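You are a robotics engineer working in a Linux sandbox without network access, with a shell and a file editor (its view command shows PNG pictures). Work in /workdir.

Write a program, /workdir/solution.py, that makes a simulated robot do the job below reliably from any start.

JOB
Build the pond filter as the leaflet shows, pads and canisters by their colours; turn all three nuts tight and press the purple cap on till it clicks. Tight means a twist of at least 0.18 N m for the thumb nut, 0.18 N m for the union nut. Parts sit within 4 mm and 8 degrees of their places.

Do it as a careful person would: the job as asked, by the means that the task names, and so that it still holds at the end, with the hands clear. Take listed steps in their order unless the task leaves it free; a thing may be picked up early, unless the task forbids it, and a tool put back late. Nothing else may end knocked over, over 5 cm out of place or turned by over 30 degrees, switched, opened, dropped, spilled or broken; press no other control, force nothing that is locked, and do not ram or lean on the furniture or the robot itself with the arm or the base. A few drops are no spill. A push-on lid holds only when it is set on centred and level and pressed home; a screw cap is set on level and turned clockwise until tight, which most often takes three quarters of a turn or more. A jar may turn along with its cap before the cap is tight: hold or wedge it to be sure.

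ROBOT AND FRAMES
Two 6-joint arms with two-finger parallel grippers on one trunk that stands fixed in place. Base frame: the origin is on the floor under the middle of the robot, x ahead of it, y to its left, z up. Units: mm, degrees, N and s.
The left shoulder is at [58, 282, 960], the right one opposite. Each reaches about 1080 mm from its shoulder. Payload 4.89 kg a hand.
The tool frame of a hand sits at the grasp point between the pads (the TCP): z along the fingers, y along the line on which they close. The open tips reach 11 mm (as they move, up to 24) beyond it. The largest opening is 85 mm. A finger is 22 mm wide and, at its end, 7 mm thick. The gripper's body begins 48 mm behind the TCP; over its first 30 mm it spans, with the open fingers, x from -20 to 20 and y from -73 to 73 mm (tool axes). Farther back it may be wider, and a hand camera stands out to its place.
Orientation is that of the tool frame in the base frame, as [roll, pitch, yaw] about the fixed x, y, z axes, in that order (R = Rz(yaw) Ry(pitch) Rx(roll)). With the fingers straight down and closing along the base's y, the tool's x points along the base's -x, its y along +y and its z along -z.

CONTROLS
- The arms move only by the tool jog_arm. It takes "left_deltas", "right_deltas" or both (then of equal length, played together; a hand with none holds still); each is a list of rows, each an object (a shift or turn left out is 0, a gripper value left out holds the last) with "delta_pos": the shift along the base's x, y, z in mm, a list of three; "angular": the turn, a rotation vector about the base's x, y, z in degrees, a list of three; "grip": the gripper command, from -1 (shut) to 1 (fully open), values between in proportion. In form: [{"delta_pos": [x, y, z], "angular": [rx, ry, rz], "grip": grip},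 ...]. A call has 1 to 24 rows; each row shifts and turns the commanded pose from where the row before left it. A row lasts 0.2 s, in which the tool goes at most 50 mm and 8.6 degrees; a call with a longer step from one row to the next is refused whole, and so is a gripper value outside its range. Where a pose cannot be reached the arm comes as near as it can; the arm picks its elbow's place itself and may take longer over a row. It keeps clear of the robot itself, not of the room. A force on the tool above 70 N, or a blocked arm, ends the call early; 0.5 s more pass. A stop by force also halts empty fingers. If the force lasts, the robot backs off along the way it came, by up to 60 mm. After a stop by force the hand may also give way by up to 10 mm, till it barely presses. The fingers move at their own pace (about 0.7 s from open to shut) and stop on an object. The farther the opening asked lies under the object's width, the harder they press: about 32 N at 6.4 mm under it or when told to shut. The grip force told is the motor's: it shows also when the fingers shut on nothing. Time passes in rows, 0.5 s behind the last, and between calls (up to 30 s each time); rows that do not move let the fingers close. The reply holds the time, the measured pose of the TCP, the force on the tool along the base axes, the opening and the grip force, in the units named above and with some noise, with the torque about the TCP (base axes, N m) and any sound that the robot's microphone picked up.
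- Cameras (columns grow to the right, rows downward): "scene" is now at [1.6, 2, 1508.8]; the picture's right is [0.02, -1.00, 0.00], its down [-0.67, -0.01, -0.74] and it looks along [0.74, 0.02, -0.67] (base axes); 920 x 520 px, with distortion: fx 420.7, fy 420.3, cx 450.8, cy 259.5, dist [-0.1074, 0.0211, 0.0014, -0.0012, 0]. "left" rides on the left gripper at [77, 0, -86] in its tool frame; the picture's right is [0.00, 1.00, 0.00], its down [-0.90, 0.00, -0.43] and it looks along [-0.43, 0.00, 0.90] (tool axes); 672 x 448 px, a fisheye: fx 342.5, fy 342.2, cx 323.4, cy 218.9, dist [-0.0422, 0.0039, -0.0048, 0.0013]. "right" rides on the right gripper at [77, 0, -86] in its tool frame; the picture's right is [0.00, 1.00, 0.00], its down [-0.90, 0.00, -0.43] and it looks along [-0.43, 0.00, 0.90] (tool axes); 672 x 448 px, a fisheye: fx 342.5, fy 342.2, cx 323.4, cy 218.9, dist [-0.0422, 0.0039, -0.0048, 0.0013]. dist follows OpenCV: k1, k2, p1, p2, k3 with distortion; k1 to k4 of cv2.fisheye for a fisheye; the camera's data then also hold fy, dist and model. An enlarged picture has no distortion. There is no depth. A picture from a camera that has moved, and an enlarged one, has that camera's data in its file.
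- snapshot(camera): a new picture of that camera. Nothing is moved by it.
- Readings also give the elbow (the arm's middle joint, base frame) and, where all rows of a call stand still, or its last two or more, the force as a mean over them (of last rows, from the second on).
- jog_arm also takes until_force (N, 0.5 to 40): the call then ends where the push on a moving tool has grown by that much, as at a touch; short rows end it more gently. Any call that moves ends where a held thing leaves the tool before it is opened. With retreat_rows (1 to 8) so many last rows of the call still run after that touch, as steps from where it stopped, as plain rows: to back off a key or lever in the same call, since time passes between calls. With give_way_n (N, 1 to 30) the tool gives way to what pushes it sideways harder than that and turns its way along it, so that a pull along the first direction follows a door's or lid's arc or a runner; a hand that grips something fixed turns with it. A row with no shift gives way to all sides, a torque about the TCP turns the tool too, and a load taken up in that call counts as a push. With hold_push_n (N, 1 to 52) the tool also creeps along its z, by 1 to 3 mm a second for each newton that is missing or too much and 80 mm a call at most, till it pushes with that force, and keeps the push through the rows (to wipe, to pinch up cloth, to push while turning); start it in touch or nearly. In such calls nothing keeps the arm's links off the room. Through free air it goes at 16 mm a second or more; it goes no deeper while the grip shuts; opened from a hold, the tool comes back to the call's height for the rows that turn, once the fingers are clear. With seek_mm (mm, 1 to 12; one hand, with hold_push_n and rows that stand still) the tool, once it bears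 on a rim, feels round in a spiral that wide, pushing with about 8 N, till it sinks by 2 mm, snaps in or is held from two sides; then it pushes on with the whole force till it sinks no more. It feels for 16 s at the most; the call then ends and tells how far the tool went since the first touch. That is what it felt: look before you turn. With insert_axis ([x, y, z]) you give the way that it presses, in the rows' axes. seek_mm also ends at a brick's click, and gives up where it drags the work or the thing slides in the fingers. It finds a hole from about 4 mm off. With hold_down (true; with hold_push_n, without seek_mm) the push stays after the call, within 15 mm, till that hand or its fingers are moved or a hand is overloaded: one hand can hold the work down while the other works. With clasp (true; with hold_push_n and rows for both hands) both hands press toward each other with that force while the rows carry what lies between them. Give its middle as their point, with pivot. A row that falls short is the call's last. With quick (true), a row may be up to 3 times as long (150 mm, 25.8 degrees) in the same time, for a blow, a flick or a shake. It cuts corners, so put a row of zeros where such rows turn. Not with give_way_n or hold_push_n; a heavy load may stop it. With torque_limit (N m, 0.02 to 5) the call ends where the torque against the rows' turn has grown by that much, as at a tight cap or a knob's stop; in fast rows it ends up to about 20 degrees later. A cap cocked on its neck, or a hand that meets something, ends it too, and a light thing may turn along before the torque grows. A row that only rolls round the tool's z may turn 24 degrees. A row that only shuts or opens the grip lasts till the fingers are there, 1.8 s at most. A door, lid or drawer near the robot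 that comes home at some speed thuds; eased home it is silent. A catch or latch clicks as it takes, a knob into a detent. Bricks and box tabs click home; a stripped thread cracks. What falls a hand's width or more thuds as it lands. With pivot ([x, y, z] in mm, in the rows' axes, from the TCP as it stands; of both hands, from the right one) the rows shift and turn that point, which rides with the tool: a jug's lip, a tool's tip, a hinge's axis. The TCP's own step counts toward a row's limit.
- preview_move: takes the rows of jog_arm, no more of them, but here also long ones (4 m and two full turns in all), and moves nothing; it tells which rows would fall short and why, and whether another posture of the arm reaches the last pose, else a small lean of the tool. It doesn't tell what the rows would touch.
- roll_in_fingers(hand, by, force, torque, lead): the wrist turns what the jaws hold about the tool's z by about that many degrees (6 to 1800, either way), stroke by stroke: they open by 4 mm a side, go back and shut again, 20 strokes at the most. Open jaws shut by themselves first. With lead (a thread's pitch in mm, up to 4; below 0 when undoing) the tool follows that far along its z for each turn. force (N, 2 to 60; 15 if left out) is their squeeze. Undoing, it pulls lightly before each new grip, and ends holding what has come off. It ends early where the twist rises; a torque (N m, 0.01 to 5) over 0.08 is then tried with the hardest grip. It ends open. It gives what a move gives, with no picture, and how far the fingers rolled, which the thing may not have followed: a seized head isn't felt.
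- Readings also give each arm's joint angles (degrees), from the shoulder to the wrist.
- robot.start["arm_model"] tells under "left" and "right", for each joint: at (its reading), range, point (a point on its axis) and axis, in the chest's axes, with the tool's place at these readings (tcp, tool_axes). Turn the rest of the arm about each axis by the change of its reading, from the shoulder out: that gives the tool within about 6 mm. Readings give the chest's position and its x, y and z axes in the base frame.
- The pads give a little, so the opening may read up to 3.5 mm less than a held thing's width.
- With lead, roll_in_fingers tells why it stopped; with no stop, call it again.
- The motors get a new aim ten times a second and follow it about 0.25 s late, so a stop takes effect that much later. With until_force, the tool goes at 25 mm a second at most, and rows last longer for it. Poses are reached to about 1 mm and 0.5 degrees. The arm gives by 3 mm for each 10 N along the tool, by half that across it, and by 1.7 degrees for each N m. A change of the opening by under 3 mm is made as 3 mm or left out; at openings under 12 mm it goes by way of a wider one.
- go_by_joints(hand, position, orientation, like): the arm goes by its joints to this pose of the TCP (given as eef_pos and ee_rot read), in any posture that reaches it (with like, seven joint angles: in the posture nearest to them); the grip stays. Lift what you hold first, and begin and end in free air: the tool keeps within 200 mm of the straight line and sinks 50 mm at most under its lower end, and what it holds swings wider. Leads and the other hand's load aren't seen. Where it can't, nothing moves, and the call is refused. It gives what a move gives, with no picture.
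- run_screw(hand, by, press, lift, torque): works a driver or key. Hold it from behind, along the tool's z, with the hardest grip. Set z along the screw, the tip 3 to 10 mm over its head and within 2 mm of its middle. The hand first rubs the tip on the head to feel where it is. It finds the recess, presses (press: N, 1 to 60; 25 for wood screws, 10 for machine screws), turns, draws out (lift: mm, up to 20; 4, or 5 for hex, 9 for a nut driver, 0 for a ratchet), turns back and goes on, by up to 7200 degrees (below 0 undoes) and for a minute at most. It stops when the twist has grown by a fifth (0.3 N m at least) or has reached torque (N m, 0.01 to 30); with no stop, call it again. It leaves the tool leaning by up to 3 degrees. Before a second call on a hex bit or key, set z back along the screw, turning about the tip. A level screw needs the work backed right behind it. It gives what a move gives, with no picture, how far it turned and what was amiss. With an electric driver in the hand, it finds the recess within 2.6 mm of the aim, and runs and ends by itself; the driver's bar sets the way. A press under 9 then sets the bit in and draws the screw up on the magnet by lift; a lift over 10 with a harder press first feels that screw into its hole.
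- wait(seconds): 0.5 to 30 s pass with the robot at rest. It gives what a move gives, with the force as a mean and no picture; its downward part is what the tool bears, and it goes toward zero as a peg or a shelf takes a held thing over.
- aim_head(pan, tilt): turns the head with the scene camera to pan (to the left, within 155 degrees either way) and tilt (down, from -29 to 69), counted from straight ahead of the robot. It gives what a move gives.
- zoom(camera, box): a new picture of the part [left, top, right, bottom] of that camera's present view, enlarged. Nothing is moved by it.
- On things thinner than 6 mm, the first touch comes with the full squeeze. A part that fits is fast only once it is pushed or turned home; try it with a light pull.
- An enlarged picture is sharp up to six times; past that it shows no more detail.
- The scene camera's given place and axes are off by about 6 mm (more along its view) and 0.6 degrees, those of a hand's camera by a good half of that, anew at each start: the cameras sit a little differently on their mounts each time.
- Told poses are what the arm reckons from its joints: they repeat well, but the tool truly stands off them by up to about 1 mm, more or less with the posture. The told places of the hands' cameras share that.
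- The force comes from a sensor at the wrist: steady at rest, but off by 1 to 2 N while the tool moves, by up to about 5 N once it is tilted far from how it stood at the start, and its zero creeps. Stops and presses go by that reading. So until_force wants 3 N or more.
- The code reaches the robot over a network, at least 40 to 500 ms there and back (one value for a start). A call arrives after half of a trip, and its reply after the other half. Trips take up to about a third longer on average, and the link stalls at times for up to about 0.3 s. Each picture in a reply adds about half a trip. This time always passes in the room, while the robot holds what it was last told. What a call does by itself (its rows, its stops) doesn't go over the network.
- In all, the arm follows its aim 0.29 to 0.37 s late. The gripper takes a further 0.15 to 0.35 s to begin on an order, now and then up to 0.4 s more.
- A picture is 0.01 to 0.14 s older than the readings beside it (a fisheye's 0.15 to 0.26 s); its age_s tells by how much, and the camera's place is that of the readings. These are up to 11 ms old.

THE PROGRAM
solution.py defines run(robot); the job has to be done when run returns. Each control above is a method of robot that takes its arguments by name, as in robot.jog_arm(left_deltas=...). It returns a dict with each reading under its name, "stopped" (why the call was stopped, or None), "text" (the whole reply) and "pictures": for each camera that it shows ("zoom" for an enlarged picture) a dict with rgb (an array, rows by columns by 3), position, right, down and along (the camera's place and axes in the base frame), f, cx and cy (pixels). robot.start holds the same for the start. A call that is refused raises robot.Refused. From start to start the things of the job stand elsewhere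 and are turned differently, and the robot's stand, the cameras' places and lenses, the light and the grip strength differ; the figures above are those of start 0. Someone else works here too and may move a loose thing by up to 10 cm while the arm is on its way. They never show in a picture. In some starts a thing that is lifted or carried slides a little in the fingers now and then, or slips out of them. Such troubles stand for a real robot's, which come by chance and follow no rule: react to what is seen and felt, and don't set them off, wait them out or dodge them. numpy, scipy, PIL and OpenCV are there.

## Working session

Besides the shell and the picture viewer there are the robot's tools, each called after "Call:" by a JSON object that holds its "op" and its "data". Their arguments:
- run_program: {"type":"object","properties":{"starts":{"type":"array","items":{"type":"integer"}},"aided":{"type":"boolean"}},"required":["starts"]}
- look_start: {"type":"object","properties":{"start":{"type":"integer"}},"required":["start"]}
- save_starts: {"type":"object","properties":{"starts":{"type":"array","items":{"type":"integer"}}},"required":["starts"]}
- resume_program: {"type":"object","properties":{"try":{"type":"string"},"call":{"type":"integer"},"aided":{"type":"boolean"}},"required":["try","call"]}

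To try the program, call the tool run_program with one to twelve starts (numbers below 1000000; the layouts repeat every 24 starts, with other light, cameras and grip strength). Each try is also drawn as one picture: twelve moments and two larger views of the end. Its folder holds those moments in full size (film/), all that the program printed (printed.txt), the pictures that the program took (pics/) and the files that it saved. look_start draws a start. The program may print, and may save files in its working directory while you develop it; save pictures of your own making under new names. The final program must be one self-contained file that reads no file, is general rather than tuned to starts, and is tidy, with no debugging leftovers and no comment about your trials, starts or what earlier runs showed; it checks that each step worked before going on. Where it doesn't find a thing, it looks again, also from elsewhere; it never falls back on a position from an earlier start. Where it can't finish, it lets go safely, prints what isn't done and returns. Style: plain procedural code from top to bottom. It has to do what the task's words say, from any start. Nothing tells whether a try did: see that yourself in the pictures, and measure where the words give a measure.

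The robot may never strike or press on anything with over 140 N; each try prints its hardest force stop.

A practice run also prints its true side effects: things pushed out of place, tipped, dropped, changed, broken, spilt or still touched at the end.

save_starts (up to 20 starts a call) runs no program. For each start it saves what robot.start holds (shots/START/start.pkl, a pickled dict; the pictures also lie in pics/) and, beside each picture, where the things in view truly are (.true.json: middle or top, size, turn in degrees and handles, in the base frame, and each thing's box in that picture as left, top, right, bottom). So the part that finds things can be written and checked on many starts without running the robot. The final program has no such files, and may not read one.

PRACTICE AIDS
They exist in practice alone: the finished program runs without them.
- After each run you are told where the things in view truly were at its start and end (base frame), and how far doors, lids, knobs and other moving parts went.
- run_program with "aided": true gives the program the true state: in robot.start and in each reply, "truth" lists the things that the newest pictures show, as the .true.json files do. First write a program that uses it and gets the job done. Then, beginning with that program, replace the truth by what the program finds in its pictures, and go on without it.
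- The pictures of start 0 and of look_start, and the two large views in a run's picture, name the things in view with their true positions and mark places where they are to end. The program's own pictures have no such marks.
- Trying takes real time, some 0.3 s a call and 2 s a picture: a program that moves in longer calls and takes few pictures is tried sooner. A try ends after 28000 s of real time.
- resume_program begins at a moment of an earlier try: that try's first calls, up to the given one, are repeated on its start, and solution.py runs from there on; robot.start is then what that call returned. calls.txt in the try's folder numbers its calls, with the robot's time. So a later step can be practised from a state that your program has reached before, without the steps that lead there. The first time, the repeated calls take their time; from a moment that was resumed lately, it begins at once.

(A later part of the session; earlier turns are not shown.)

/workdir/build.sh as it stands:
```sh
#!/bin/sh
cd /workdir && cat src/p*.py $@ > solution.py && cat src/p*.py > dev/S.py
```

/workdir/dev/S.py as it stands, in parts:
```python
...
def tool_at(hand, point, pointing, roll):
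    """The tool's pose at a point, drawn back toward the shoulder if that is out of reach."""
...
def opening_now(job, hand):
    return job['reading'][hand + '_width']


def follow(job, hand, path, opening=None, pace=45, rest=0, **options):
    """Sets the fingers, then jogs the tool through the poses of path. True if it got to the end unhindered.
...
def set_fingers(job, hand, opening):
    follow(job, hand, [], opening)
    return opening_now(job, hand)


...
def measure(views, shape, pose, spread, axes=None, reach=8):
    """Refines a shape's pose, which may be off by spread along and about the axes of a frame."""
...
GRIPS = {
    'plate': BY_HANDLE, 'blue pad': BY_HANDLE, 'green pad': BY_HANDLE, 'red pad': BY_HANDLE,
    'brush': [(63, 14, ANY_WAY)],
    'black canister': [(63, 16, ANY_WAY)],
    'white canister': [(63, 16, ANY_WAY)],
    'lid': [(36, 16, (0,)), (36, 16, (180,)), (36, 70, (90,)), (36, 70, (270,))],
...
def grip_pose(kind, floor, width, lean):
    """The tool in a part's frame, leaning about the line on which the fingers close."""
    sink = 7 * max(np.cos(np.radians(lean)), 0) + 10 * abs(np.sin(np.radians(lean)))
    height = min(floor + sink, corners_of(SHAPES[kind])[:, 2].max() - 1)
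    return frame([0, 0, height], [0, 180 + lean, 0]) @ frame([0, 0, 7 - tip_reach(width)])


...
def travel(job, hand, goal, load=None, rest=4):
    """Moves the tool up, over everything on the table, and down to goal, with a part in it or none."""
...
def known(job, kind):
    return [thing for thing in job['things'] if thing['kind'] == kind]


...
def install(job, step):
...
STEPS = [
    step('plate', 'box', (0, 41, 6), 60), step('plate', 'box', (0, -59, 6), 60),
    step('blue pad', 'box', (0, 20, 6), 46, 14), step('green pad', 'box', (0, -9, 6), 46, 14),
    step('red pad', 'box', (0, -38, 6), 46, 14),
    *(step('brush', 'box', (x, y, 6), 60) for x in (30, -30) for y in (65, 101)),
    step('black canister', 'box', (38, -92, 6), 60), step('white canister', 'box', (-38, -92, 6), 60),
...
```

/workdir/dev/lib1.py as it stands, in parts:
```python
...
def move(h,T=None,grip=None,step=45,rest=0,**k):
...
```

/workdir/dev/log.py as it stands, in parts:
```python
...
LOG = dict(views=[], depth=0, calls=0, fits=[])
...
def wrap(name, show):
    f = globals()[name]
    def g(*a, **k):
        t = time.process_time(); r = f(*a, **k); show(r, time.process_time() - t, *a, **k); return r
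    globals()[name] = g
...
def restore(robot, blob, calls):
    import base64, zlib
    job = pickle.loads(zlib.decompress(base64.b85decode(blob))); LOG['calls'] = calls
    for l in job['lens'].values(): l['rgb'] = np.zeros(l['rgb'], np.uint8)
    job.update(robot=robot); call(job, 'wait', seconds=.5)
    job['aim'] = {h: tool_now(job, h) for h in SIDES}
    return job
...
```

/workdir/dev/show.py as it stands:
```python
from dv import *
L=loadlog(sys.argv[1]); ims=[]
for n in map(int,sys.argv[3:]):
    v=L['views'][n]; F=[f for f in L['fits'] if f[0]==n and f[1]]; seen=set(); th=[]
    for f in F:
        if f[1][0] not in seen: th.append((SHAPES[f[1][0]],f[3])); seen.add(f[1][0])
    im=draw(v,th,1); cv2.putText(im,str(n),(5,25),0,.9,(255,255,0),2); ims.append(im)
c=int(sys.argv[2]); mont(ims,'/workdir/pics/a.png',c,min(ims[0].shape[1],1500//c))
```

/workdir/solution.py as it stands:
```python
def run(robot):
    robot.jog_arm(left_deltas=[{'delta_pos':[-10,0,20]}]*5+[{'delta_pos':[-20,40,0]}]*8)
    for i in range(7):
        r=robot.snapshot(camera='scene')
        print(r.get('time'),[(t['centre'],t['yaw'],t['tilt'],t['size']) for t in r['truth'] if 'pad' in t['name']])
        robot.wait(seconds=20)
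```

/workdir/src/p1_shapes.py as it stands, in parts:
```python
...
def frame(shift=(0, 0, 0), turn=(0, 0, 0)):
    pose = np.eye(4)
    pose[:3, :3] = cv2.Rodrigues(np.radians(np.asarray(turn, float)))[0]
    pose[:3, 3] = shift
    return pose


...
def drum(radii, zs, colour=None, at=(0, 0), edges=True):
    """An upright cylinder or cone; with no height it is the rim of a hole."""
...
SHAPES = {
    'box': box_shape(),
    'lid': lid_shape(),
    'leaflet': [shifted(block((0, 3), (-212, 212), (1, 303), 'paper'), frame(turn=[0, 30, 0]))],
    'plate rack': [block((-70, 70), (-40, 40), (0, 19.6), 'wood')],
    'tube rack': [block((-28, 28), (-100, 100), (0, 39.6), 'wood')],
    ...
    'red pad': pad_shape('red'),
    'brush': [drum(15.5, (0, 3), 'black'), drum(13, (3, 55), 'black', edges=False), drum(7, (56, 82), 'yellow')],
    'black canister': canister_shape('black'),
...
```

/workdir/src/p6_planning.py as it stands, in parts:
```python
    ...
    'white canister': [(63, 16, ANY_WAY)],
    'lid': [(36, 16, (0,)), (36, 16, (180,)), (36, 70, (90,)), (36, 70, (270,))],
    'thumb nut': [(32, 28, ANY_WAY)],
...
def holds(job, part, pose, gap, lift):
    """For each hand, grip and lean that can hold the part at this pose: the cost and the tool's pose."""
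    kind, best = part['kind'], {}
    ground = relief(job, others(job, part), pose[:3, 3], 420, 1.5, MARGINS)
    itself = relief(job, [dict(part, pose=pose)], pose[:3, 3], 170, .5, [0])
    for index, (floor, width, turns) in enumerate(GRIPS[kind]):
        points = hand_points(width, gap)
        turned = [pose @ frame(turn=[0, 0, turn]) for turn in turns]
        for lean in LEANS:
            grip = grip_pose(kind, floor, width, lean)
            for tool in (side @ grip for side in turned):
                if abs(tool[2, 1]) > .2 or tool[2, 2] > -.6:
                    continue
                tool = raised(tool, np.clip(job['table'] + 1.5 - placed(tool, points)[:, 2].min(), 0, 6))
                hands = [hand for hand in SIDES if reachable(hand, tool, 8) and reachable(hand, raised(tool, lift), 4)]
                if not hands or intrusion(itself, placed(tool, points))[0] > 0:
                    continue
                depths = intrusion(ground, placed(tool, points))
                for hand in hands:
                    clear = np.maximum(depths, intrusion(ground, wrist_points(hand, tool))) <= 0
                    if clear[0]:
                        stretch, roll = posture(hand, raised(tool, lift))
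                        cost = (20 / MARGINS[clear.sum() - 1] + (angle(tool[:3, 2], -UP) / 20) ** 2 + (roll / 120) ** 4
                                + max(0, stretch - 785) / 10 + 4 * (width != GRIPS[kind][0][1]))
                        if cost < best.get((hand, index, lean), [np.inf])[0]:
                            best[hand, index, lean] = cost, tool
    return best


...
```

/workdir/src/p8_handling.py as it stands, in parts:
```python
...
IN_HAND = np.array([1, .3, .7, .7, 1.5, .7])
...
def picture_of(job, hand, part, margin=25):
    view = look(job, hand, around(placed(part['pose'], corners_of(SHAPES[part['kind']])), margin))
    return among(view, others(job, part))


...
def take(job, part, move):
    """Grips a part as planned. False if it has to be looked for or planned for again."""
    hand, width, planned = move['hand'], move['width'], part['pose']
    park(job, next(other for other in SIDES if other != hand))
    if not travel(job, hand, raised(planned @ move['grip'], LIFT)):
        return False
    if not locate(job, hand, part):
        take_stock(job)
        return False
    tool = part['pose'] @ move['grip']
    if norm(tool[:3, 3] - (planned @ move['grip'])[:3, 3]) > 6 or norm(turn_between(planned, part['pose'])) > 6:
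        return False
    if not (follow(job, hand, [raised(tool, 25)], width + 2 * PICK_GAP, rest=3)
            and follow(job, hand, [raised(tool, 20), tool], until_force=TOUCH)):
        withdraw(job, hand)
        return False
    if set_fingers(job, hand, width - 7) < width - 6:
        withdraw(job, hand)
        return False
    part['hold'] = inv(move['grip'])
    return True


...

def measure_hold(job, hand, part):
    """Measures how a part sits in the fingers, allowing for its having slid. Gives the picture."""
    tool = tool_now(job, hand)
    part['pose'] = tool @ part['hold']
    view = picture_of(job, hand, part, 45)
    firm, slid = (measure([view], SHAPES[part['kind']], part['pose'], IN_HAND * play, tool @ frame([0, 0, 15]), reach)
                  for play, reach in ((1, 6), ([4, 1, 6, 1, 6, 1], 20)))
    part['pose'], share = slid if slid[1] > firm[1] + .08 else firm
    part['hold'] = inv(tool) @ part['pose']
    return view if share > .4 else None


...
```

```bash
cd /workdir && cat > resume.py <<'E'
import sys,glob,base64,zlib,os
run,call,dev=sys.argv[1:4]
blob=base64.b85encode(zlib.compress(open(glob.glob(f'runs/{run}*/job{call}.pkl')[0],'rb').read())).decode()
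open('/tmp/blob.py','w').write(f'\nBLOB={blob!r}\nCALLS={call}\n')
os.system(f'./build.sh dev/log.py /tmp/blob.py {dev}')
E
cat > dev/e7.py <<'E'
def spy(kind):
    def show(r,t,job,hand,path,opening=None,**k):
        rd=job['reading']; tr=job['robot'].snapshot(camera=hand).get('truth',[]) if kind else []
        print('   f',r,'open',opening,rd[hand+'_width'],rd[hand+'_grip_force'],rd[hand+'_eef_pos'],rd[hand+'_ft_force'],[(t['centre'],t['yaw'],t['tilt']) for t in tr if kind in t['name']])
    wrap('follow',show)
@guarded
def run(robot):
    job = restore(robot,BLOB,CALLS); spy('coarse')
    install(job,STEPS[2])
    install(job,STEPS[3])
E
python - <<'E'
s=open('/workdir/dev/e7.py').read()
s=s.replace("if kind in t['name']","if KK[0] in t['name']").replace("    install(job,STEPS[3])","    KK[0]='medium'; GRIPS['green pad']=GRIPS['green pad'][:1]; install(job,STEPS[3])")
open('/workdir/dev/e7.py','w').write("KK=['coarse']\n"+s)
E
python resume.py 008 55 dev/e7.py
```

```text
(no output)
```

Call:
{"op": "resume_program", "data": {"try": "008_start0", "call": 55, "aided": true}}

```text
start 0: the program ran to its end; ended at 209 s after 47 calls; force stops 0; side effects: none; picture: runs/010_start0/film.png
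truly, at the start (base frame, mm): filter brush middle [690.0, 200.0, 781.0], turned 145.0 degrees; filter brush middle [724.0, 411.0, 781.0], turned -7.0 degrees; filter brush middle [667.0, 332.0, 781.0], turned -127.0 degrees; filter brush middle [723.0, 510.0, 781.0], turned 141.0 degrees; slotted plate middle [992.0, 363.0, 787.0], turned -116.0 degrees; slotted plate middle [970.0, 320.0, 787.0], turned -116.0 degrees; coarse foam pad middle [747.0, 240.0, 781.0], turned 6.0 degrees; medium foam pad middle [867.0, 191.0, 781.0], turned -93.0 degrees; fine foam pad middle [803.0, 292.0, 781.0], turned 0.0 degrees; zeolite canister middle [697.0, -240.0, 781.0], turned 154.0 degrees; carbon canister middle [718.0, -406.0, 781.0], turned 136.0 degrees; filter lid middle [715.0, 0.0, 769.0], turned -90.0 degrees; quartz sleeve middle [785.0, -217.0, 792.0], turned -72.0 degrees; ultraviolet lamp middle [945.0, -314.0, 796.0], turned -71.0 degrees; hose tail middle [967.0, -379.0, 794.0], turned -71.0 degrees; thumb nut middle [713.0, -344.0, 753.0], turned 177.0 degrees
truly, at the end (base frame, mm): filter brush middle [690.0, 200.0, 781.0], turned 145.0 degrees; slotted plate middle [890.0, -60.0, 787.0], turned -90.0 degrees; slotted plate middle [891.0, 40.0, 787.0], turned -90.0 degrees; coarse foam pad middle [887.0, 19.0, 787.0], turned -92.0 degrees; medium foam pad middle [891.0, -10.0, 787.0], turned -91.0 degrees; fine foam pad middle [803.0, 292.0, 781.0], turned 0.0 degrees; zeolite canister middle [697.0, -240.0, 781.0], turned 154.0 degrees; carbon canister middle [718.0, -406.0, 781.0], turned 136.0 degrees; filter lid middle [715.0, 0.0, 769.0], turned -90.0 degrees; quartz sleeve middle [785.0, -217.0, 792.0], turned -72.0 degrees; ultraviolet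 lamp middle [945.0, -314.0, 796.0], turned -71.0 degrees; hose tail middle [967.0, -379.0, 794.0], turned -71.0 degrees; thumb nut middle [713.0, -344.0, 753.0], turned 177.0 degrees; thumb nut middle [836.0, -383.0, 753.0], turned 159.0 degrees; lamp cap middle [975.0, -474.0, 762.0], turned -31.0 degrees; union nut middle [832.0, -457.0, 749.0], turned 154.0 degrees
```

```bash
cd /workdir && cut -c1-150 runs/010_start0/printed.txt | sed 's/  */ /g'
```

```text
 plan blue pad [746. 240. 740.] ('18.3', ('left', 1, -20), True, [890.0, 20.0, 760.0]) 0.2s
 f True open None 85.1 0.1 [741.0, 238.9, 928.3] [2.2, 0.2, 0.6] [([747.0, 240.0, 781.0], 6.0, 0)]
 m 0 blue pad [-0.17 0.34 -0.25 -0. -0. -0.06] 0.92
 f True open 45.6 45.1 0.0 [741.1, 239.6, 854.2] [1.7, 0.5, 1.0] [([747.0, 240.0, 781.0], 6.0, 0)]
 f True open None 45.1 0.0 [740.9, 239.6, 828.5] [1.9, 0.6, 1.5] [([747.0, 240.0, 781.0], 6.0, 0)]
 f True open 24.6 25.9 4.9 [740.8, 239.8, 829.0] [1.8, 0.0, 1.4] [([747.0, 240.0, 781.0], 6.0, 0)]
 take True 25.9 4.9
 f True open None 25.9 6.3 [740.8, 239.5, 868.4] [1.7, 0.4, 0.2] [([747.0, 240.0, 820.0], 6.0, 0)]
 f True open None 25.9 6.3 [890.7, 24.9, 920.0] [-0.4, 0.5, 0.6] [([891.0, 19.0, 872.0], -90.0, 0)]
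 m 1 blue pad [-0.11 -0.03 0.05 -0.01 1.81 0.38] 0.55
 m 1 blue pad [-0.37 -0.04 0.48 -0. 2.03 0.38] 0.54
 f True open None 25.9 6.1 [889.6, 26.4, 902.6] [-0.2, 0.1, 0.5] [([890.0, 19.0, 855.0], -90.0, 2)]
 f True open None 25.9 6.4 [890.7, 25.6, 849.3] [-0.2, 0.9, 1.1] [([891.0, 18.0, 801.0], -90.0, 2)]
 stop above goal [ 0.94 -0.7 0.41] [-0.2, 0.9, 1.1]
 f True open 33.9 34.4 0.0 [890.8, 25.7, 909.2] [-0.4, 0.8, 0.8] [([887.0, 19.0, 787.0], -92.0, 0)]
 f True open 85 85.1 0.1 [890.7, 25.6, 909.0] [-0.2, 0.8, 0.9] [([887.0, 19.0, 787.0], -92.0, 0)]
 m 2 blue pad [ 0.92 -0.06 -0.59 -0.35 -0.46 -1.44] 0.75
 inspect [ 2.12 -0.97 -0.18] 1.019025298816763 0.74912596
== blue pad (0, 20, 6) True call 69 t=177
 plan green pad [866. 191. 740.] ('14.2', ('left', 0, -15), True, [890.0, -9.0, 760.0]) 0.1s
 f True open None 85.1 0.1 [862.1, 192.1, 930.3] [1.4, 0.3, 0.8] [([867.0, 191.0, 781.0], -93.0, 0)]
 m 3 green pad [ 0.07 0.36 -0.11 -0. -0.01 -0.32] 0.92
 f True open 23.8 23.7 0.0 [862.0, 192.2, 854.5] [1.3, 0.5, 0.9] [([867.0, 191.0, 781.0], -93.0, 0)]
 f True open None 23.7 0.0 [862.0, 192.1, 829.5] [1.2, 0.8, 1.0] [([867.0, 191.0, 781.0], -93.0, 0)]
 f True open 2.8000000000000007 6.7 17.8 [862.0, 192.2, 829.5] [0.8, 0.7, 1.0] [([867.0, 191.0, 781.0], -93.0, 0)]
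 take True 6.7 17.8
 f True open None 6.7 17.8 [862.1, 192.5, 869.8] [1.4, 0.7, 0.2] [([867.0, 192.0, 821.0], -93.0, 0)]
 f True open None 6.7 17.4 [885.8, -9.8, 920.4] [1.3, 0.5, 0.7] [([891.0, -10.0, 872.0], -90.0, 0)]
 m 4 green pad [-0.26 -0.24 0.55 0.18 0.24 -0.72] 0.41
 m 4 green pad [-0.38 0.12 1.05 0.07 0.24 0.36] 0.36
 f True open None 6.7 18.2 [884.9, -8.6, 905.0] [1.2, 0.2, 0.5] [([890.0, -9.0, 856.0], -90.0, 0)]
 f True open None 6.7 18.5 [885.7, -9.5, 849.6] [1.1, 0.7, 0.9] [([891.0, -10.0, 798.0], -91.0, 0)]
 stop above goal [-0.14 -0.56 -0.62] [1.1, 0.7, 0.9]
 f True open 14.7 15.2 0.1 [885.4, -9.7, 909.3] [1.4, -0.5, 0.5] [([891.0, -10.0, 787.0], -91.0, 0)]
 f True open 85 84.7 0.0 [885.3, -9.7, 909.2] [1.4, -0.3, 0.6] [([891.0, -10.0, 787.0], -91.0, 0)]
 m 5 green pad [-0.99 0.49 0.96 -0.13 0.06 -0.7 ] 0.91
 inspect [-1.17 -0.14 0.34] 0.4488597469707008 0.9060697022362418
== green pad (0, -9, 6) True call 82 t=208
 
```

```bash
cd /workdir && export OPENBLAS_NUM_THREADS=1 && python dev/show.py 010 3 2 4 5
```

```text
(no output)
```

View /workdir/pics/a.png

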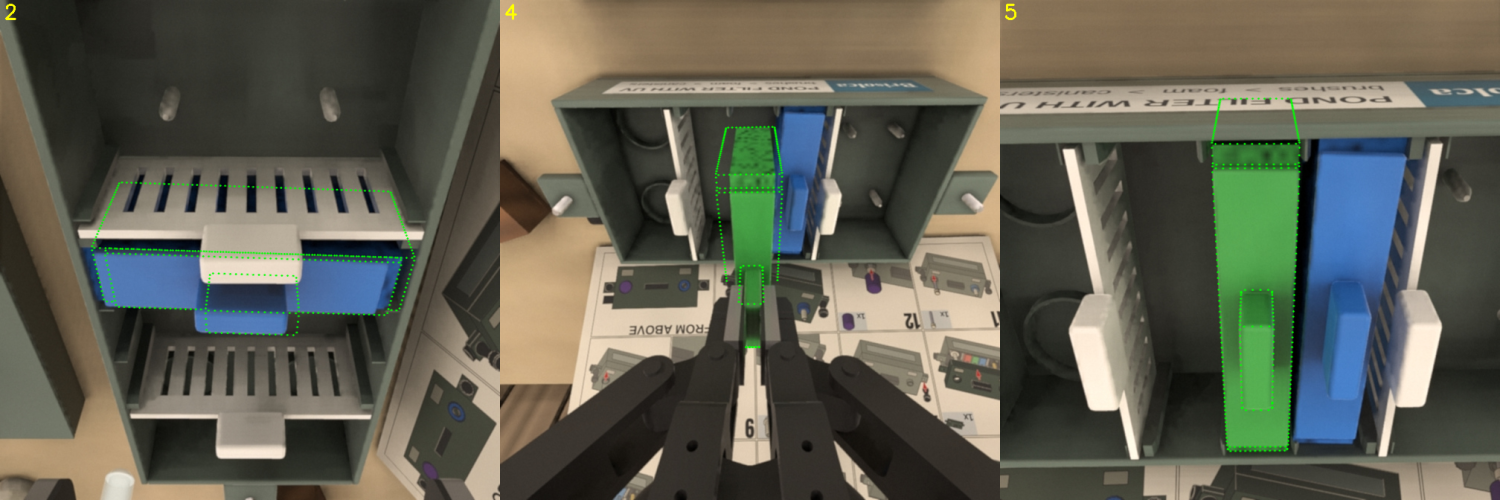

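```bash
cd /workdir && python - <<'E'
s=open('src/p6_planning.py').read()
s=s.replace("+ 4 * (width != GRIPS[kind][0][1]))","+ (25 if 'pad' in kind else 3) * (width != GRIPS[kind][0][1]))")
open('src/p6_planning.py','w').write(s)
s=open('src/p8_handling.py').read()
s=s.replace("""    if set_fingers(job, hand, width - 7) < width - 6:""","""    if set_fingers(job, hand, .45 * width if 'pad' in part['kind'] else 0) < .55 * width:""")
s=s.replace("""    part['pose'] = tool @ part['hold']
    view = picture_of(job, hand, part, 45)
    firm, slid = (measure([view], SHAPES[part['kind']], part['pose'], IN_HAND * play, tool @ frame([0, 0, 15]), reach)
                  for play, reach in ((1, 6), ([4, 1, 6, 1, 6, 1], 20)))
    part['pose'], share = slid if slid[1] > firm[1] + .08 else firm
    part['hold'] = inv(tool) @ part['pose']
""","""    squash = np.diag([1, opening_now(job, hand) / width if 'pad' in part['kind'] else 1, 1, 1])
    part['pose'] = tool @ part['hold']
    view = picture_of(job, hand, part, 45)
    squashed = tool @ squash @ part['hold']
    firm, slid = (measure([view], SHAPES[part['kind']], squashed, IN_HAND * play, tool @ frame([0, 0, 15]), reach)
                  for play, reach in ((1, 6), ([4, 1, 6, 1, 6, 1], 20)))
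    pose, share = slid if slid[1] > firm[1] + .08 else firm
    part['pose'] = pose @ inv(squashed) @ part['pose']
    part['hold'] = inv(tool) @ part['pose']
""").replace("def measure_hold(job, hand, part):","def measure_hold(job, hand, part, width):").replace("measure_hold(job, hand, part)\n","measure_hold(job, hand, part, move['width'])\n")
open('src/p8_handling.py','w').write(s)
s=open('src/p1_shapes.py').read()
s=s.replace("drum(7, (56, 82), 'yellow')],","drum(7, (56, 80.7), 'yellow'),\n              drum((7, 5.7), (80.7, 82), 'yellow')],")
open('src/p1_shapes.py','w').write(s)
s=open('dev/log.py').read()
s+='''KK=['']
def spy(kind):
    KK[0]=kind
    def show(r,t,job,hand,path,opening=None,**k):
        rd=job['reading']; tr=job['robot'].snapshot(camera=hand).get('truth',[]) if KK[0] else []; LOG['calls']+=bool(KK[0])
        print('   f',LOG['calls'],r,'open',opening,rd[hand+'_width'],rd[hand+'_grip_force'],rd[hand+'_eef_pos'],rd[hand+'_ft_force'],[(t['centre'],t['yaw'],t['tilt']) for t in tr if KK[0] in t['name']])
    wrap('follow',show)
'''
open('dev/log.py','w').write(s)
E
cat > dev/e7.py <<'E'
@guarded
def run(robot):
    job = restore(robot,BLOB,CALLS); spy('lid')
    install(job,STEPS[11]); KK[0]='thumb'
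    install(job,STEPS[12])
E
python resume.py 008 183 dev/e7.py; cat > pr.sh <<'E'
#!/bin/sh
cat /workdir/runs/$1*/printed.txt | sed 's/  */ /g' | cut -c1-${2:-170}
E
chmod +x pr.sh
```

```text
(no output)
```

Call:
{"op": "resume_program", "data": {"try": "008_start0", "call": 183, "aided": true}}

```text
start 0: the program ran to its end; ended at 571 s after 102 calls; force stops 0; side effects: none; picture: runs/011_start0/film.png
truly, at the start (base frame, mm): filter brush middle [690.0, 200.0, 781.0], turned 145.0 degrees; filter brush middle [724.0, 411.0, 781.0], turned -7.0 degrees; filter brush middle [667.0, 332.0, 781.0], turned -127.0 degrees; filter brush middle [723.0, 510.0, 781.0], turned 141.0 degrees; slotted plate middle [992.0, 363.0, 787.0], turned -116.0 degrees; slotted plate middle [970.0, 320.0, 787.0], turned -116.0 degrees; coarse foam pad middle [747.0, 240.0, 781.0], turned 6.0 degrees; medium foam pad middle [867.0, 191.0, 781.0], turned -93.0 degrees; fine foam pad middle [803.0, 292.0, 781.0], turned 0.0 degrees; zeolite canister middle [697.0, -240.0, 781.0], turned 154.0 degrees; carbon canister middle [718.0, -406.0, 781.0], turned 136.0 degrees; filter lid middle [715.0, 0.0, 769.0], turned -90.0 degrees; quartz sleeve middle [785.0, -217.0, 792.0], turned -72.0 degrees; ultraviolet lamp middle [945.0, -314.0, 796.0], turned -71.0 degrees; hose tail middle [967.0, -379.0, 794.0], turned -71.0 degrees; thumb nut middle [713.0, -344.0, 753.0], turned 177.0 degrees
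truly, at the end (base frame, mm): filter brush middle [861.0, 101.0, 787.0], turned 71.0 degrees; filter brush middle [920.0, 64.0, 787.0], turned -96.0 degrees; filter brush middle [860.0, 65.0, 787.0], turned 157.0 degrees; filter brush middle [921.0, 101.0, 787.0], turned 52.0 degrees; slotted plate middle [890.0, -59.0, 787.0], turned -90.0 degrees; slotted plate middle [891.0, 40.0, 787.0], turned -90.0 degrees; coarse foam pad middle [887.0, 17.0, 787.0], turned -93.0 degrees; medium foam pad middle [887.0, -11.0, 787.0], turned -93.0 degrees; fine foam pad middle [887.0, -41.0, 787.0], turned -93.0 degrees; zeolite canister middle [852.0, -92.0, 787.0], turned 173.0 degrees; carbon canister middle [928.0, -92.0, 787.0], turned 165.0 degrees; filter lid middle [721.0, 11.0, 769.0], turned -90.0 degrees; quartz sleeve middle [785.0, -217.0, 792.0], turned -72.0 degrees; ultraviolet lamp middle [945.0, -314.0, 796.0], turned -71.0 degrees; hose tail middle [967.0, -379.0, 794.0], turned -71.0 degrees; thumb nut middle [890.0, -141.0, 840.0], turned -180.0 degrees
```

```bash
cd /workdir && ./pr.sh 011
```

```text
 plan lid [715. -0. 740.] ('13.7', ('right', 2, -20), True, [890.0, -0.0, 805.0]) 0.2s
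 f 186 True open None 84.7 0.0 [714.7, -2.6, 894.8] [0.2, -0.3, -2.3] [([715.0, 0.0, 769.0], -90.0, 0)]
 m 0 lid [-0.03 -0.11 -0.13 0.01 0. -0.05] 0.91
 f 189 True open 84 84.7 0.1 [715.2, -3.6, 819.1] [-0.3, -0.6, -1.9] [([715.0, 0.0, 769.0], -90.0, 0)]
 f 191 True open None 84.7 0.1 [714.6, -2.5, 794.3] [-0.4, -0.2, -2.2] [([715.0, 0.0, 769.0], -90.0, 0)]
 f 193 True open 0 15.9 31.9 [716.5, -2.9, 799.6] [0.5, 0.8, 6.9] [([716.0, 2.0, 769.0], -90.0, 0)]
 f 195 True open 23.9 23.7 0.0 [714.7, -2.9, 854.2] [-0.5, -0.2, -2.5] [([716.0, 2.0, 769.0], -90.0, 0)]
 f 197 True open 85 85.1 0.1 [714.7, -2.8, 854.0] [-0.1, -0.5, -2.2] [([716.0, 2.0, 769.0], -90.0, 0)]
 take False 85.1 0.1
 plan lid [715. -0. 740.] ('13.7', ('right', 2, -20), True, [890.0, -0.0, 805.0]) 0.2s
 f 199 True open None 85.1 0.0 [715.5, -3.1, 894.0] [-0.1, 0.0, -2.0] [([716.0, 2.0, 769.0], -90.0, 0)]
 m 1 lid [ 1.3 1.91 -0.16 0.02 0. 0.28] 0.92
 f 202 True open 84 85.1 0.0 [715.9, -1.2, 819.5] [-0.1, 0.2, -2.2] [([716.0, 2.0, 769.0], -90.0, 0)]
 f 204 True open None 85.1 0.1 [716.2, -1.2, 793.8] [-0.4, -0.2, -2.3] [([716.0, 2.0, 769.0], -90.0, 0)]
 f 206 True open 0 15.9 32.0 [717.6, -1.7, 799.4] [0.9, -1.4, 9.1] [([718.0, 3.0, 769.0], -90.0, 0)]
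 f 208 True open 23.9 24.4 0.0 [716.5, -1.8, 854.0] [0.3, 0.1, -2.7] [([717.0, 3.0, 769.0], -90.0, 0)]
 f 210 True open 85 84.7 0.1 [716.4, -1.7, 853.8] [0.3, 0.2, -2.8] [([717.0, 3.0, 769.0], -90.0, 0)]
 take False 84.7 0.1
 plan lid [716. 2. 740.] ('13.7', ('right', 2, -20), True, [890.0, -0.0, 805.0]) 0.2s
 f 212 True open None 84.7 0.0 [716.2, -0.8, 894.1] [0.4, -0.7, -2.2] [([717.0, 3.0, 769.0], -90.0, 0)]
 m 2 lid [ 1.11 1.66 -0.14 0.01 -0. 0.05] 0.91
 f 215 True open 84 84.7 0.0 [717.5, -0.5, 818.8] [-0.9, -0.4, -1.9] [([717.0, 3.0, 769.0], -90.0, 0)]
 f 217 True open None 84.7 0.0 [717.5, 0.8, 794.4] [-0.1, 0.2, -2.7] [([717.0, 3.0, 769.0], -90.0, 0)]
 f 219 True open 0 15.9 32.1 [718.1, 0.4, 799.7] [-0.6, -1.0, 8.3] [([718.0, 5.0, 769.0], -90.0, 0)]
 f 221 True open 23.9 23.7 0.0 [717.0, 1.0, 854.2] [-0.5, -1.0, -2.3] [([718.0, 5.0, 769.0], -90.0, 0)]
 f 223 True open 85 85.1 0.0 [717.0, 1.0, 853.9] [-0.8, -1.2, -2.0] [([718.0, 5.0, 769.0], -90.0, 0)]
 take False 85.1 0.0
 plan lid [717. 3. 739.] ('13.7', ('right', 2, -20), True, [890.0, -0.0, 805.0]) 0.2s
 f 225 True open None 85.1 0.1 [717.7, 0.1, 894.1] [-0.8, -0.5, -2.9] [([718.0, 5.0, 769.0], -90.0, 0)]
 m 3 lid [ 0.95 2. 0. 0.02 -0. -0.33] 0.91
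 f 228 True open 84 85.1 0.1 [718.6, 2.1, 818.9] [0.0, -0.1, -1.4] [([718.0, 5.0, 769.0], -90.0, 0)]
 f 230 True open None 85.1 0.1 [718.4, 2.5, 793.8] [-0.1, -0.8, -1.9] [([718.0, 5.0, 769.0], -90.0, 0)]
 f 232 True open 0 15.9 31.7 [719.9, 2.5, 799.3] [1.1, -0.2, 9.8] [([720.0, 7.0, 769.0], -90.0, 0)]
 f 234 True open 23.9 23.7 0.0 [717.9, 2.3, 853.7] [-0.3, -0.3, -2.3] [([720.0, 7.0, 769.0], -90.0, 0)]
 f 236 True open 85 85.1 0.0 [717.9, 2.4, 853.7] [-0.7, -0.4, -2.6] [([720.0, 7.0, 769.0], -90.0, 0)]
 take False 85.1 0.0
 plan lid [718. 5. 739.] ('13.7', ('right', 2, -20), True, [890.0, -0.0, 805.0]) 0.2s
 f 238 True open None 85.1 0.0 [718.6, 2.3, 893.8] [-0.4, -0.2, -2.5] [([720.0, 7.0, 769.0], -90.0, 0)]
 m 4 lid [ 1.22 1.78 -0.03 0.01 -0. -0.01] 0.93
 f 241 True open 84 85.1 0.0 [719.7, 4.2, 819.0] [-0.1, 0.2, -1.5] [([720.0, 7.0, 769.0], -90.0, 0)]
 f 243 True open None 85.1 0.0 [719.8, 4.3, 793.7] [0.1, 0.4, -1.8] [([720.0, 7.0, 769.0], -90.0, 0)]
 f 245 True open 0 15.9 31.2 [721.3, 4.5, 799.5] [0.3, -1.1, 7.4] [([721.0, 10.0, 769.0], -90.0, 0)]
 f 247 True open 23.9 23.7 0.0 [719.4, 4.3, 853.6] [0.3, -0.3, -2.8] [([721.0, 10.0, 769.0], -90.0, 0)]
 f 249 True open 85 85.1 0.1 [719.4, 4.4, 853.9] [0.5, -0.1, -2.9] [([721.0, 10.0, 769.0], -90.0, 0)]
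 take False 85.1 0.1
 plan lid [720. 7. 739.] ('13.7', ('right', 2, -20), True, [890.0, -0.0, 805.0]) 0.2s
 f 251 True open None 85.1 0.1 [719.8, 4.5, 893.1] [0.0, -0.8, -1.7] [([721.0, 10.0, 769.0], -90.0, 0)]
 m 5 lid [ 1.37 2.85 -0.07 0.02 -0. 0.43] 0.93
 f 254 True open 84 85.1 0.0 [721.4, 6.6, 818.9] [-0.7, 0.0, -2.1] [([721.0, 10.0, 769.0], -90.0, 0)]
 f 256 True open None 85.1 0.1 [720.4, 6.2, 794.3] [-0.3, -0.9, -1.1] [([721.0, 10.0, 769.0], -90.0, 0)]
 f 258 True open 0 15.9 31.5 [721.4, 6.2, 799.7] [-1.0, -1.3, 9.1] [([721.0, 11.0, 769.0], -90.0, 0)]
 f 260 True open 23.9 23.7 0.1 [720.0, 6.9, 853.7] [0.1, -0.6, -2.6] [([721.0, 11.0, 769.0], -90.0, 0)]
 f 262 True open 85 85.1 0.1 [720.0, 6.9, 853.7] [0.2, -0.4, -2.7] [([721.0, 11.0, 769.0], -90.0, 0)]
 take False 85.1 0.1
== lid (0, 0, 65.4) False call 262 t=536
 plan thumb nut [ 688. -342. 752.] ('13.1', ('right', 0, -45), True, [890.0, -141.0, 810.0]) 0.3s
 plan thumb nut [ 812. -374. 752.] ('32.3', ('right', 0, -85), False, [680.0, -207.0, 752.0]) 2.7s
 f 264 True open None 85.1 0.0 [742.0, -345.0, 866.9] [-2.5, -3.5, -3.4] [([713.0, -344.0, 753.0], 177.0, 87), ([836.0, -383.0, 753.0], 159.0, 87)]
 m 6 thumb nut [ 1.01 -0.64 -0.07 -0. -0.01 0.11] 0.73
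 f 267 True open 42 41.4 0.1 [744.5, -345.8, 791.5] [-1.4, -4.1, -2.7] [([713.0, -344.0, 753.0], 177.0, 87), ([836.0, -383.0, 753.0], 159.0, 87)]
 f 269 True open None 41.4 0.0 [743.2, -345.2, 766.6] [-2.0, -4.0, -2.7] [([713.0, -344.0, 753.0], 177.0, 87), ([836.0, -383.0, 753.0], 159.0, 87)]
 f 271 True open 0 28.1 31.9 [743.1, -345.2, 766.8] [-1.9, -3.6, -3.0] [([713.0, -344.0, 753.0], -175.0, 87), ([836.0, -383.0, 753.0], 159.0, 87)]
 take True 28.1 31.9
 f 273 True open None 28.1 32.1 [743.6, -345.0, 806.2] [-2.6, -3.6, -3.5] [([713.0, -344.0, 793.0], -175.0, 87), ([836.0, -383.0, 753.0], 159.0, 87)]
 f 275 True open None 28.1 31.3 [878.1, -140.7, 902.1] [1.6, 2.7, -1.6] [([890.0, -140.0, 871.0], -180.0, 1)]
 m 7 thumb nut [-0.41 0.25 -0.04 0.09 -0.64 -0.12] 0.75
 m 7 thumb nut [-1.77 0.19 0.12 0.1 4.5 -0.14] 0.73
 f 278 True open None 28.1 31.8 [878.4, -141.6, 885.9] [1.8, 2.3, -0.5] [([890.0, -142.0, 855.0], -180.0, 0)]
 f 280 False open None 28.1 31.6 [878.5, -141.6, 871.9] [1.7, 2.8, -0.2] [([890.0, -141.0, 840.0], -180.0, 0)]
 stop above goal [ 0.66 -0.04 6.64] [1.7, 2.8, -0.2]
 f 282 True open 36.1 36.3 0.1 [878.2, -141.8, 931.7] [1.7, 3.1, -1.2] [([890.0, -141.0, 840.0], -180.0, 0)]
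 f 284 True open 85 85.1 0.1 [878.2, -141.7, 931.6] [1.4, 2.8, -1.0] [([890.0, -141.0, 840.0], -180.0, 0)]
 m 8 thumb nut [-0.04 -0.05 -0.15 0.13 -0.24 0. ] 0.72
 inspect [ 0.74 -0.03 6.49] 0.610225450920079 0.719593746225786
== thumb nut (0, -141, 70) True call 285 t=570
 
```

```bash
cd /workdir && sed -i "s/'lid': \[(36, 16, (0,)), (36, 16, (180,)), (36, 70, (90,)), (36, 70, (270,))\]/'lid': [(36, 16, (90,)), (36, 16, (270,)), (36, 70, (0,)), (36, 70, (180,))]/" src/p6_planning.py && python resume.py 008 183 dev/e7.py
```

```text
(no output)
```

Call:
{"op": "resume_program", "data": {"try": "008_start0", "call": 183, "aided": true}}

```text
start 0: the program ran to its end; ended at 502 s after 48 calls; force stops 0; side effects: none; picture: runs/012_start0/film.png
truly, at the start (base frame, mm): filter brush middle [690.0, 200.0, 781.0], turned 145.0 degrees; filter brush middle [724.0, 411.0, 781.0], turned -7.0 degrees; filter brush middle [667.0, 332.0, 781.0], turned -127.0 degrees; filter brush middle [723.0, 510.0, 781.0], turned 141.0 degrees; slotted plate middle [992.0, 363.0, 787.0], turned -116.0 degrees; slotted plate middle [970.0, 320.0, 787.0], turned -116.0 degrees; coarse foam pad middle [747.0, 240.0, 781.0], turned 6.0 degrees; medium foam pad middle [867.0, 191.0, 781.0], turned -93.0 degrees; fine foam pad middle [803.0, 292.0, 781.0], turned 0.0 degrees; zeolite canister middle [697.0, -240.0, 781.0], turned 154.0 degrees; carbon canister middle [718.0, -406.0, 781.0], turned 136.0 degrees; filter lid middle [715.0, 0.0, 769.0], turned -90.0 degrees; quartz sleeve middle [785.0, -217.0, 792.0], turned -72.0 degrees; ultraviolet lamp middle [945.0, -314.0, 796.0], turned -71.0 degrees; hose tail middle [967.0, -379.0, 794.0],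 turned -71.0 degrees; thumb nut middle [713.0, -344.0, 753.0], turned 177.0 degrees
truly, at the end (base frame, mm): filter brush middle [861.0, 101.0, 787.0], turned 71.0 degrees; filter brush middle [920.0, 64.0, 787.0], turned -96.0 degrees; filter brush middle [860.0, 65.0, 787.0], turned 157.0 degrees; filter brush middle [921.0, 101.0, 787.0], turned 52.0 degrees; slotted plate middle [890.0, -59.0, 787.0], turned -90.0 degrees; slotted plate middle [891.0, 40.0, 787.0], turned -90.0 degrees; filter lid middle [890.0, -1.0, 835.0], turned -90.0 degrees; quartz sleeve middle [785.0, -217.0, 792.0], turned -72.0 degrees; ultraviolet lamp middle [945.0, -314.0, 796.0], turned -71.0 degrees; hose tail middle [967.0, -379.0, 794.0], turned -71.0 degrees; thumb nut middle [890.0, -141.0, 840.0], turned -91.0 degrees; thumb nut middle [836.0, -383.0, 753.0], turned 159.0 degrees; lamp cap middle [975.0, -474.0, 762.0], turned -31.0 degrees; union nut middle [832.0, -457.0, 749.0], turned 154.0 degrees; filter tank middle [890.0, 0.0, 781.0], turned -90.0 degrees; tube holder middle [945.0, -314.0, 760.0], turned -71.0 degrees
```

```bash
cd /workdir && ./pr.sh 012 130 | grep -v '^ f.*753.0'; tail -2 runs/012*/calls.txt
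```

```text
 plan lid [715. -0. 740.] ('7.8', ('right', 0, -20), True, [890.0, -0.0, 805.0]) 0.2s
 f 186 True open None 84.7 0.1 [714.6, -5.6, 902.5] [-0.1, -0.3, -2.8] [([715.0, 0.0, 769.0], -90.0, 0)]
 m 0 lid [ 0.06 -0.12 -0.24 0.01 0. -0.09] 0.91
 f 189 True open 30 30.0 0.1 [714.7, -5.4, 826.7] [-0.3, -0.9, -1.2] [([715.0, 0.0, 769.0], -90.0, 0)]
 f 191 True open None 30.0 0.1 [715.7, -6.5, 801.3] [-0.8, 0.2, -1.8] [([715.0, 0.0, 769.0], -90.0, 0)]
 f 193 True open 0 15.9 31.6 [715.7, -6.6, 801.6] [-1.1, -0.3, -1.5] [([716.0, 0.0, 769.0], -90.0, 0)]
 take True 15.9 31.6
 f 195 True open None 15.9 31.3 [715.6, -6.4, 841.6] [-0.8, 0.0, -3.6] [([716.0, 0.0, 809.0], -90.0, 0)]
 f 197 True open None 15.9 32.0 [890.2, -6.3, 916.0] [-0.7, 0.0, -3.9] [([890.0, 0.0, 883.0], -90.0, 0)]
 m 1 lid [-0.05 0.12 0.3 -0.11 0.04 0.09] 0.85
 m 1 lid [-0.09 0.13 0.34 -0.1 0.05 0.08] 0.84
 f 200 True open None 15.9 31.8 [890.5, -5.7, 899.8] [-0.8, -0.5, -3.1] [([890.0, 0.0, 867.0], -90.0, 0)]
 f 202 True open None 15.9 31.6 [890.2, -6.7, 867.7] [0.6, 0.1, 0.8] [([890.0, -1.0, 835.0], -90.0, 0)]
 stop above goal [-0.21 -0.35 0.15] [0.6, 0.1, 0.8]
 f 204 True open 23.9 24.4 0.1 [890.2, -7.1, 925.8] [-0.3, -0.6, -2.8] [([890.0, -1.0, 835.0], -90.0, 0)]
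 f 206 True open 85 85.1 0.0 [890.2, -7.0, 925.7] [-0.5, -0.8, -3.1] [([890.0, -1.0, 835.0], -90.0, 0)]
 m 2 lid [-0.1 0.01 0.14 -0.03 -0.27 -0.15] 0.87
 inspect [-0.23 -0.35 0.29] 0.14437664541830023 0.86771286
== lid (0, 0, 65.4) True call 207 t=463
 plan thumb nut [ 688. -342. 752.] ('13.5', ('right', 0, -45), True, [890.0, -141.0, 810.0]) 0.3s
 plan thumb nut [ 812. -374. 752.] ('32.3', ('right', 0, -85), False, [680.0, -178.0, 752.0]) 3.2s
 m 3 thumb nut [ 0.96 -0.27 -0.07 -0. -0. 0.08] 0.73
 take True 28.1 31.8
 f 218 True open None 28.1 31.6 [744.1, -344.6, 807.1] [-2.0, -3.5, -3.0] [([713.0, -343.0, 793.0], 160.0, 87)]
 f 221 True open None 28.1 31.9 [891.2, -153.4, 902.9] [-0.5, -2.1, -3.1] [([891.0, -141.0, 871.0], -91.0, 1)]
 m 4 thumb nut [ 0.19 0.26 0.65 0.43 -1.09 -0.46] 0.71
 m 4 thumb nut [-1.29 0.14 0.76 0.17 3.77 -0.2 ] 0.72
 f 224 True open None 28.1 31.5 [890.5, -153.5, 886.8] [0.0, -2.2, -3.9] [([890.0, -142.0, 854.0], -91.0, 1)]
 f 226 False open None 28.1 31.7 [890.1, -153.3, 872.8] [0.5, -0.9, -2.5] [([890.0, -141.0, 840.0], -91.0, 0)]
 stop above goal [-0.22 -0.14 6.49] [0.5, -0.9, -2.5]
 f 228 True open 36.1 36.3 0.1 [890.0, -152.9, 933.0] [0.4, -1.9, -4.4] [([890.0, -141.0, 840.0], -91.0, 0)]
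 f 230 True open 85 85.1 0.1 [890.0, -152.9, 933.0] [0.5, -1.6, -4.0] [([890.0, -141.0, 840.0], -91.0, 0)]
 m 5 thumb nut [-0.26 0.34 0.2 0.38 0.18 0. ] 0.70
 inspect [-0.57 0.38 6.69] 0.5092056429100085 0.6958536161490937
== thumb nut (0, -141, 70) True call 231 t=501
 
230 501.1 s snapshot
231 501.4 s zoom
```

```bash
cd /workdir && cat > dev/e8.py <<'E'
@guarded
def run(robot):
    job = restore(robot,BLOB,CALLS); h='right'
    nut=[t for t in known(job,'thumb nut') if t['seated']][0]
    def tr(): print('   truth',[(t['centre'],t['yaw'],t['tilt'],t['foot_top_z']) for t in robot.snapshot(camera=h)['truth'] if 'thumb' in t['name']][:1],job['reading'][h+'_eef_pos'],job['reading'][h+'_joint angles'][-1])
    T=tool_at(h,(nut['pose']@grip_pose('thumb nut',32,28,0))[:3,3],-UP,0); print(T[:3,3],nut['pose'][:3,3])
    travel(job,h,tool_at(h,T[:3,3]+[0,0,30],-UP,0)); follow(job,h,[T],38,until_force=6); tr()
    for i in range(4):
        r=call(job,'roll_in_fingers',hand=h,by=360,force=15,torque=.25,lead=3); print('\n'.join(l for l in r['text'].split('\n') if not l.startswith(('left','chest','head','right_e','right_j')))); tr()
E
python resume.py 012 231 dev/e8.py
```

```text
(no output)
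```

Call:
{"op": "resume_program", "data": {"try": "012_start0", "call": 231, "aided": true}}

```text
start 0: the program ran to its end; ended at 637 s after 13 calls; force stops 0; side effects: none; picture: runs/013_start0/film.png
truly, at the start (base frame, mm): filter brush middle [690.0, 200.0, 781.0], turned 145.0 degrees; filter brush middle [724.0, 411.0, 781.0], turned -7.0 degrees; filter brush middle [667.0, 332.0, 781.0], turned -127.0 degrees; filter brush middle [723.0, 510.0, 781.0], turned 141.0 degrees; slotted plate middle [992.0, 363.0, 787.0], turned -116.0 degrees; slotted plate middle [970.0, 320.0, 787.0], turned -116.0 degrees; coarse foam pad middle [747.0, 240.0, 781.0], turned 6.0 degrees; medium foam pad middle [867.0, 191.0, 781.0], turned -93.0 degrees; fine foam pad middle [803.0, 292.0, 781.0], turned 0.0 degrees; zeolite canister middle [697.0, -240.0, 781.0], turned 154.0 degrees; carbon canister middle [718.0, -406.0, 781.0], turned 136.0 degrees; filter lid middle [715.0, 0.0, 769.0], turned -90.0 degrees; quartz sleeve middle [785.0, -217.0, 792.0], turned -72.0 degrees; ultraviolet lamp middle [945.0, -314.0, 796.0], turned -71.0 degrees; hose tail middle [967.0, -379.0, 794.0], turned -71.0 degrees; thumb nut middle [713.0, -344.0, 753.0], turned 177.0 degrees
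truly, at the end (base frame, mm): filter brush middle [861.0, 101.0, 787.0], turned 71.0 degrees; filter brush middle [920.0, 64.0, 787.0], turned -96.0 degrees; filter brush middle [860.0, 65.0, 787.0], turned 157.0 degrees; filter brush middle [921.0, 101.0, 787.0], turned 52.0 degrees; slotted plate middle [890.0, -59.0, 787.0], turned -90.0 degrees; slotted plate middle [891.0, 40.0, 787.0], turned -90.0 degrees; carbon canister middle [928.0, -92.0, 787.0], turned 165.0 degrees; filter lid middle [890.0, -1.0, 835.0], turned -90.0 degrees; quartz sleeve middle [785.0, -217.0, 792.0], turned -72.0 degrees; ultraviolet lamp middle [945.0, -314.0, 796.0], turned -71.0 degrees; hose tail middle [967.0, -379.0, 794.0], turned -71.0 degrees; thumb nut middle [890.0, -141.0, 836.0], turned -96.0 degrees; thumb nut middle [836.0, -383.0, 753.0], turned 159.0 degrees; lamp cap middle [975.0, -474.0, 762.0], turned -31.0 degrees; union nut middle [832.0, -457.0, 749.0], turned 154.0 degrees; filter tank middle [890.0, 0.0, 781.0], turned -90.0 degrees
```

```bash
cd /workdir && ./pr.sh 013 300
```

```text
[ 889.62 -141.35 872.04] [ 889.43 -140.89 816.51]
 truth [([890.0, -141.0, 840.0], -91.0, 0, [817.0, 864.0])] [890.0, -141.9, 871.7] -0.3
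time: 543.9
right_ft_force: [0.5, 0.4, -0.2]
right_mean force: [0.39, 0.42, -0.39]
right_torque: [-0.05, 0.05, 0.01]
right_width: 40.7
right_grip_force: 0.0
fingers rolled: 360.0
strokes: 4
 truth [([890.0, -141.0, 839.0], -93.0, 0, [816.0, 863.0])] [890.0, -141.6, 871.3] 0.1
time: 573.7
right_ft_force: [0.3, -0.2, -1.0]
right_mean force: [0.23, 0.12, -1.14]
right_torque: [0.03, 0.03, -0.01]
right_width: 40.7
right_grip_force: 0.0
fingers rolled: 360.0
strokes: 4
 truth [([890.0, -141.0, 838.0], -94.0, 0, [815.0, 862.0])] [890.4, -141.2, 871.0] 0.6
time: 604.4
right_ft_force: [0.1, 0.1, -1.2]
right_mean force: [0.49, 0.14, -1.19]
right_torque: [0.0, 0.0, 0.0]
right_width: 40.7
right_grip_force: 0.0
fingers rolled: 360.0
strokes: 4
 truth [([890.0, -141.0, 837.0], -95.0, 0, [814.0, 861.0])] [889.9, -141.0, 869.5] 0.6
time: 636.4
right_ft_force: [0.4, 0.2, -0.7]
right_mean force: [0.56, 0.24, -0.2]
right_torque: [-0.04, 0.04, 0.0]
right_width: 40.7
right_grip_force: 0.0
fingers rolled: 360.0
strokes: 4
 truth [([890.0, -141.0, 836.0], -96.0, 0, [813.0, 860.0])] [890.3, -141.0, 867.7] 0.9
 
```

```bash
cd /workdir && tail -1 runs/013*/calls.txt && cat > dev/e8.py <<'E'
@guarded
def run(robot):
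    job = restore(robot,BLOB,CALLS); h='right'
    def tr(r): print(r['time'],r['stopped'],r[h+'_torque'],r[h+'_ft_force'],r[h+'_width'],r[h+'_eef_pos'][2],r[h+'_joint angles'][-1],[(t['yaw'],t['foot_top_z'][0]) for t in robot.snapshot(camera=h)['truth'] if 'thumb' in t['name']][:1],[l for l in r['text'].split('\n') if not l.startswith(('left','chest','head','right','time'))])
    def jog(rows,**k): r=call(job,'jog_arm',right_deltas=rows,**k); return r
    jog([{'angular':[0,0,20]}]*7)
    for i in range(5):
        j0=job['reading'][h+'_joint angles'][-1]
        r=jog([{'grip':-1}]+[{'angular':[0,0,-20],'delta_pos':[0,0,0]}]*14,torque_limit=.12); tr(r)
        if r['stopped']: break
        jog([{'grip':-.1}]+[{'angular':[0,0,20]}]*14+[{'delta_pos':[0,0,-.8]}])
    d=abs(job['reading'][h+'_joint angles'][-1]-j0)
    jog([{'grip':-.1}]+[{'angular':[0,0,d/14]}]*14); tr(jog([{'grip':-1},{},{}]))
    for a in [2,2,2,2,3,3,3,3,5,5,5,10,10,10,20,20,20,20]:
        tr(jog([{'angular':[0,0,-a/3]}]*3))
    tr(jog([{'grip':-.1}]))
E
python resume.py 012 231 dev/e8.py
```

```text
244 636.6 s snapshot
```

Call:
{"op": "resume_program", "data": {"try": "013_start0", "call": 244, "aided": true}}

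```text
start 0: the program ran to its end; ended at 707 s after 51 calls; force stops 0; side effects: none; picture: runs/014_start0/film.png
truly, at the start (base frame, mm): filter brush middle [690.0, 200.0, 781.0], turned 145.0 degrees; filter brush middle [724.0, 411.0, 781.0], turned -7.0 degrees; filter brush middle [667.0, 332.0, 781.0], turned -127.0 degrees; filter brush middle [723.0, 510.0, 781.0], turned 141.0 degrees; slotted plate middle [992.0, 363.0, 787.0], turned -116.0 degrees; slotted plate middle [970.0, 320.0, 787.0], turned -116.0 degrees; coarse foam pad middle [747.0, 240.0, 781.0], turned 6.0 degrees; medium foam pad middle [867.0, 191.0, 781.0], turned -93.0 degrees; fine foam pad middle [803.0, 292.0, 781.0], turned 0.0 degrees; zeolite canister middle [697.0, -240.0, 781.0], turned 154.0 degrees; carbon canister middle [718.0, -406.0, 781.0], turned 136.0 degrees; filter lid middle [715.0, 0.0, 769.0], turned -90.0 degrees; quartz sleeve middle [785.0, -217.0, 792.0], turned -72.0 degrees; ultraviolet lamp middle [945.0, -314.0, 796.0], turned -71.0 degrees; hose tail middle [967.0, -379.0, 794.0], turned -71.0 degrees; thumb nut middle [713.0, -344.0, 753.0], turned 177.0 degrees
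truly, at the end (base frame, mm): slotted plate middle [891.0, -59.0, 787.0], turned -90.0 degrees; carbon canister middle [928.0, -92.0, 787.0], turned 165.0 degrees; filter lid middle [890.0, -1.0, 835.0], turned -90.0 degrees; quartz sleeve middle [785.0, -217.0, 792.0], turned -72.0 degrees; ultraviolet lamp middle [945.0, -314.0, 796.0], turned -71.0 degrees; hose tail middle [967.0, -379.0, 794.0], turned -71.0 degrees; thumb nut middle [890.0, -141.0, 834.0], turned -116.0 degrees; thumb nut middle [836.0, -383.0, 753.0], turned 159.0 degrees; lamp cap middle [975.0, -474.0, 762.0], turned -31.0 degrees; union nut middle [832.0, -457.0, 749.0], turned 154.0 degrees; filter tank middle [890.0, 0.0, 781.0], turned -90.0 degrees; tube holder middle [945.0, -314.0, 760.0], turned -71.0 degrees; filter leaflet middle [1075.0, 31.0, 873.0], turned -88.0 degrees
```

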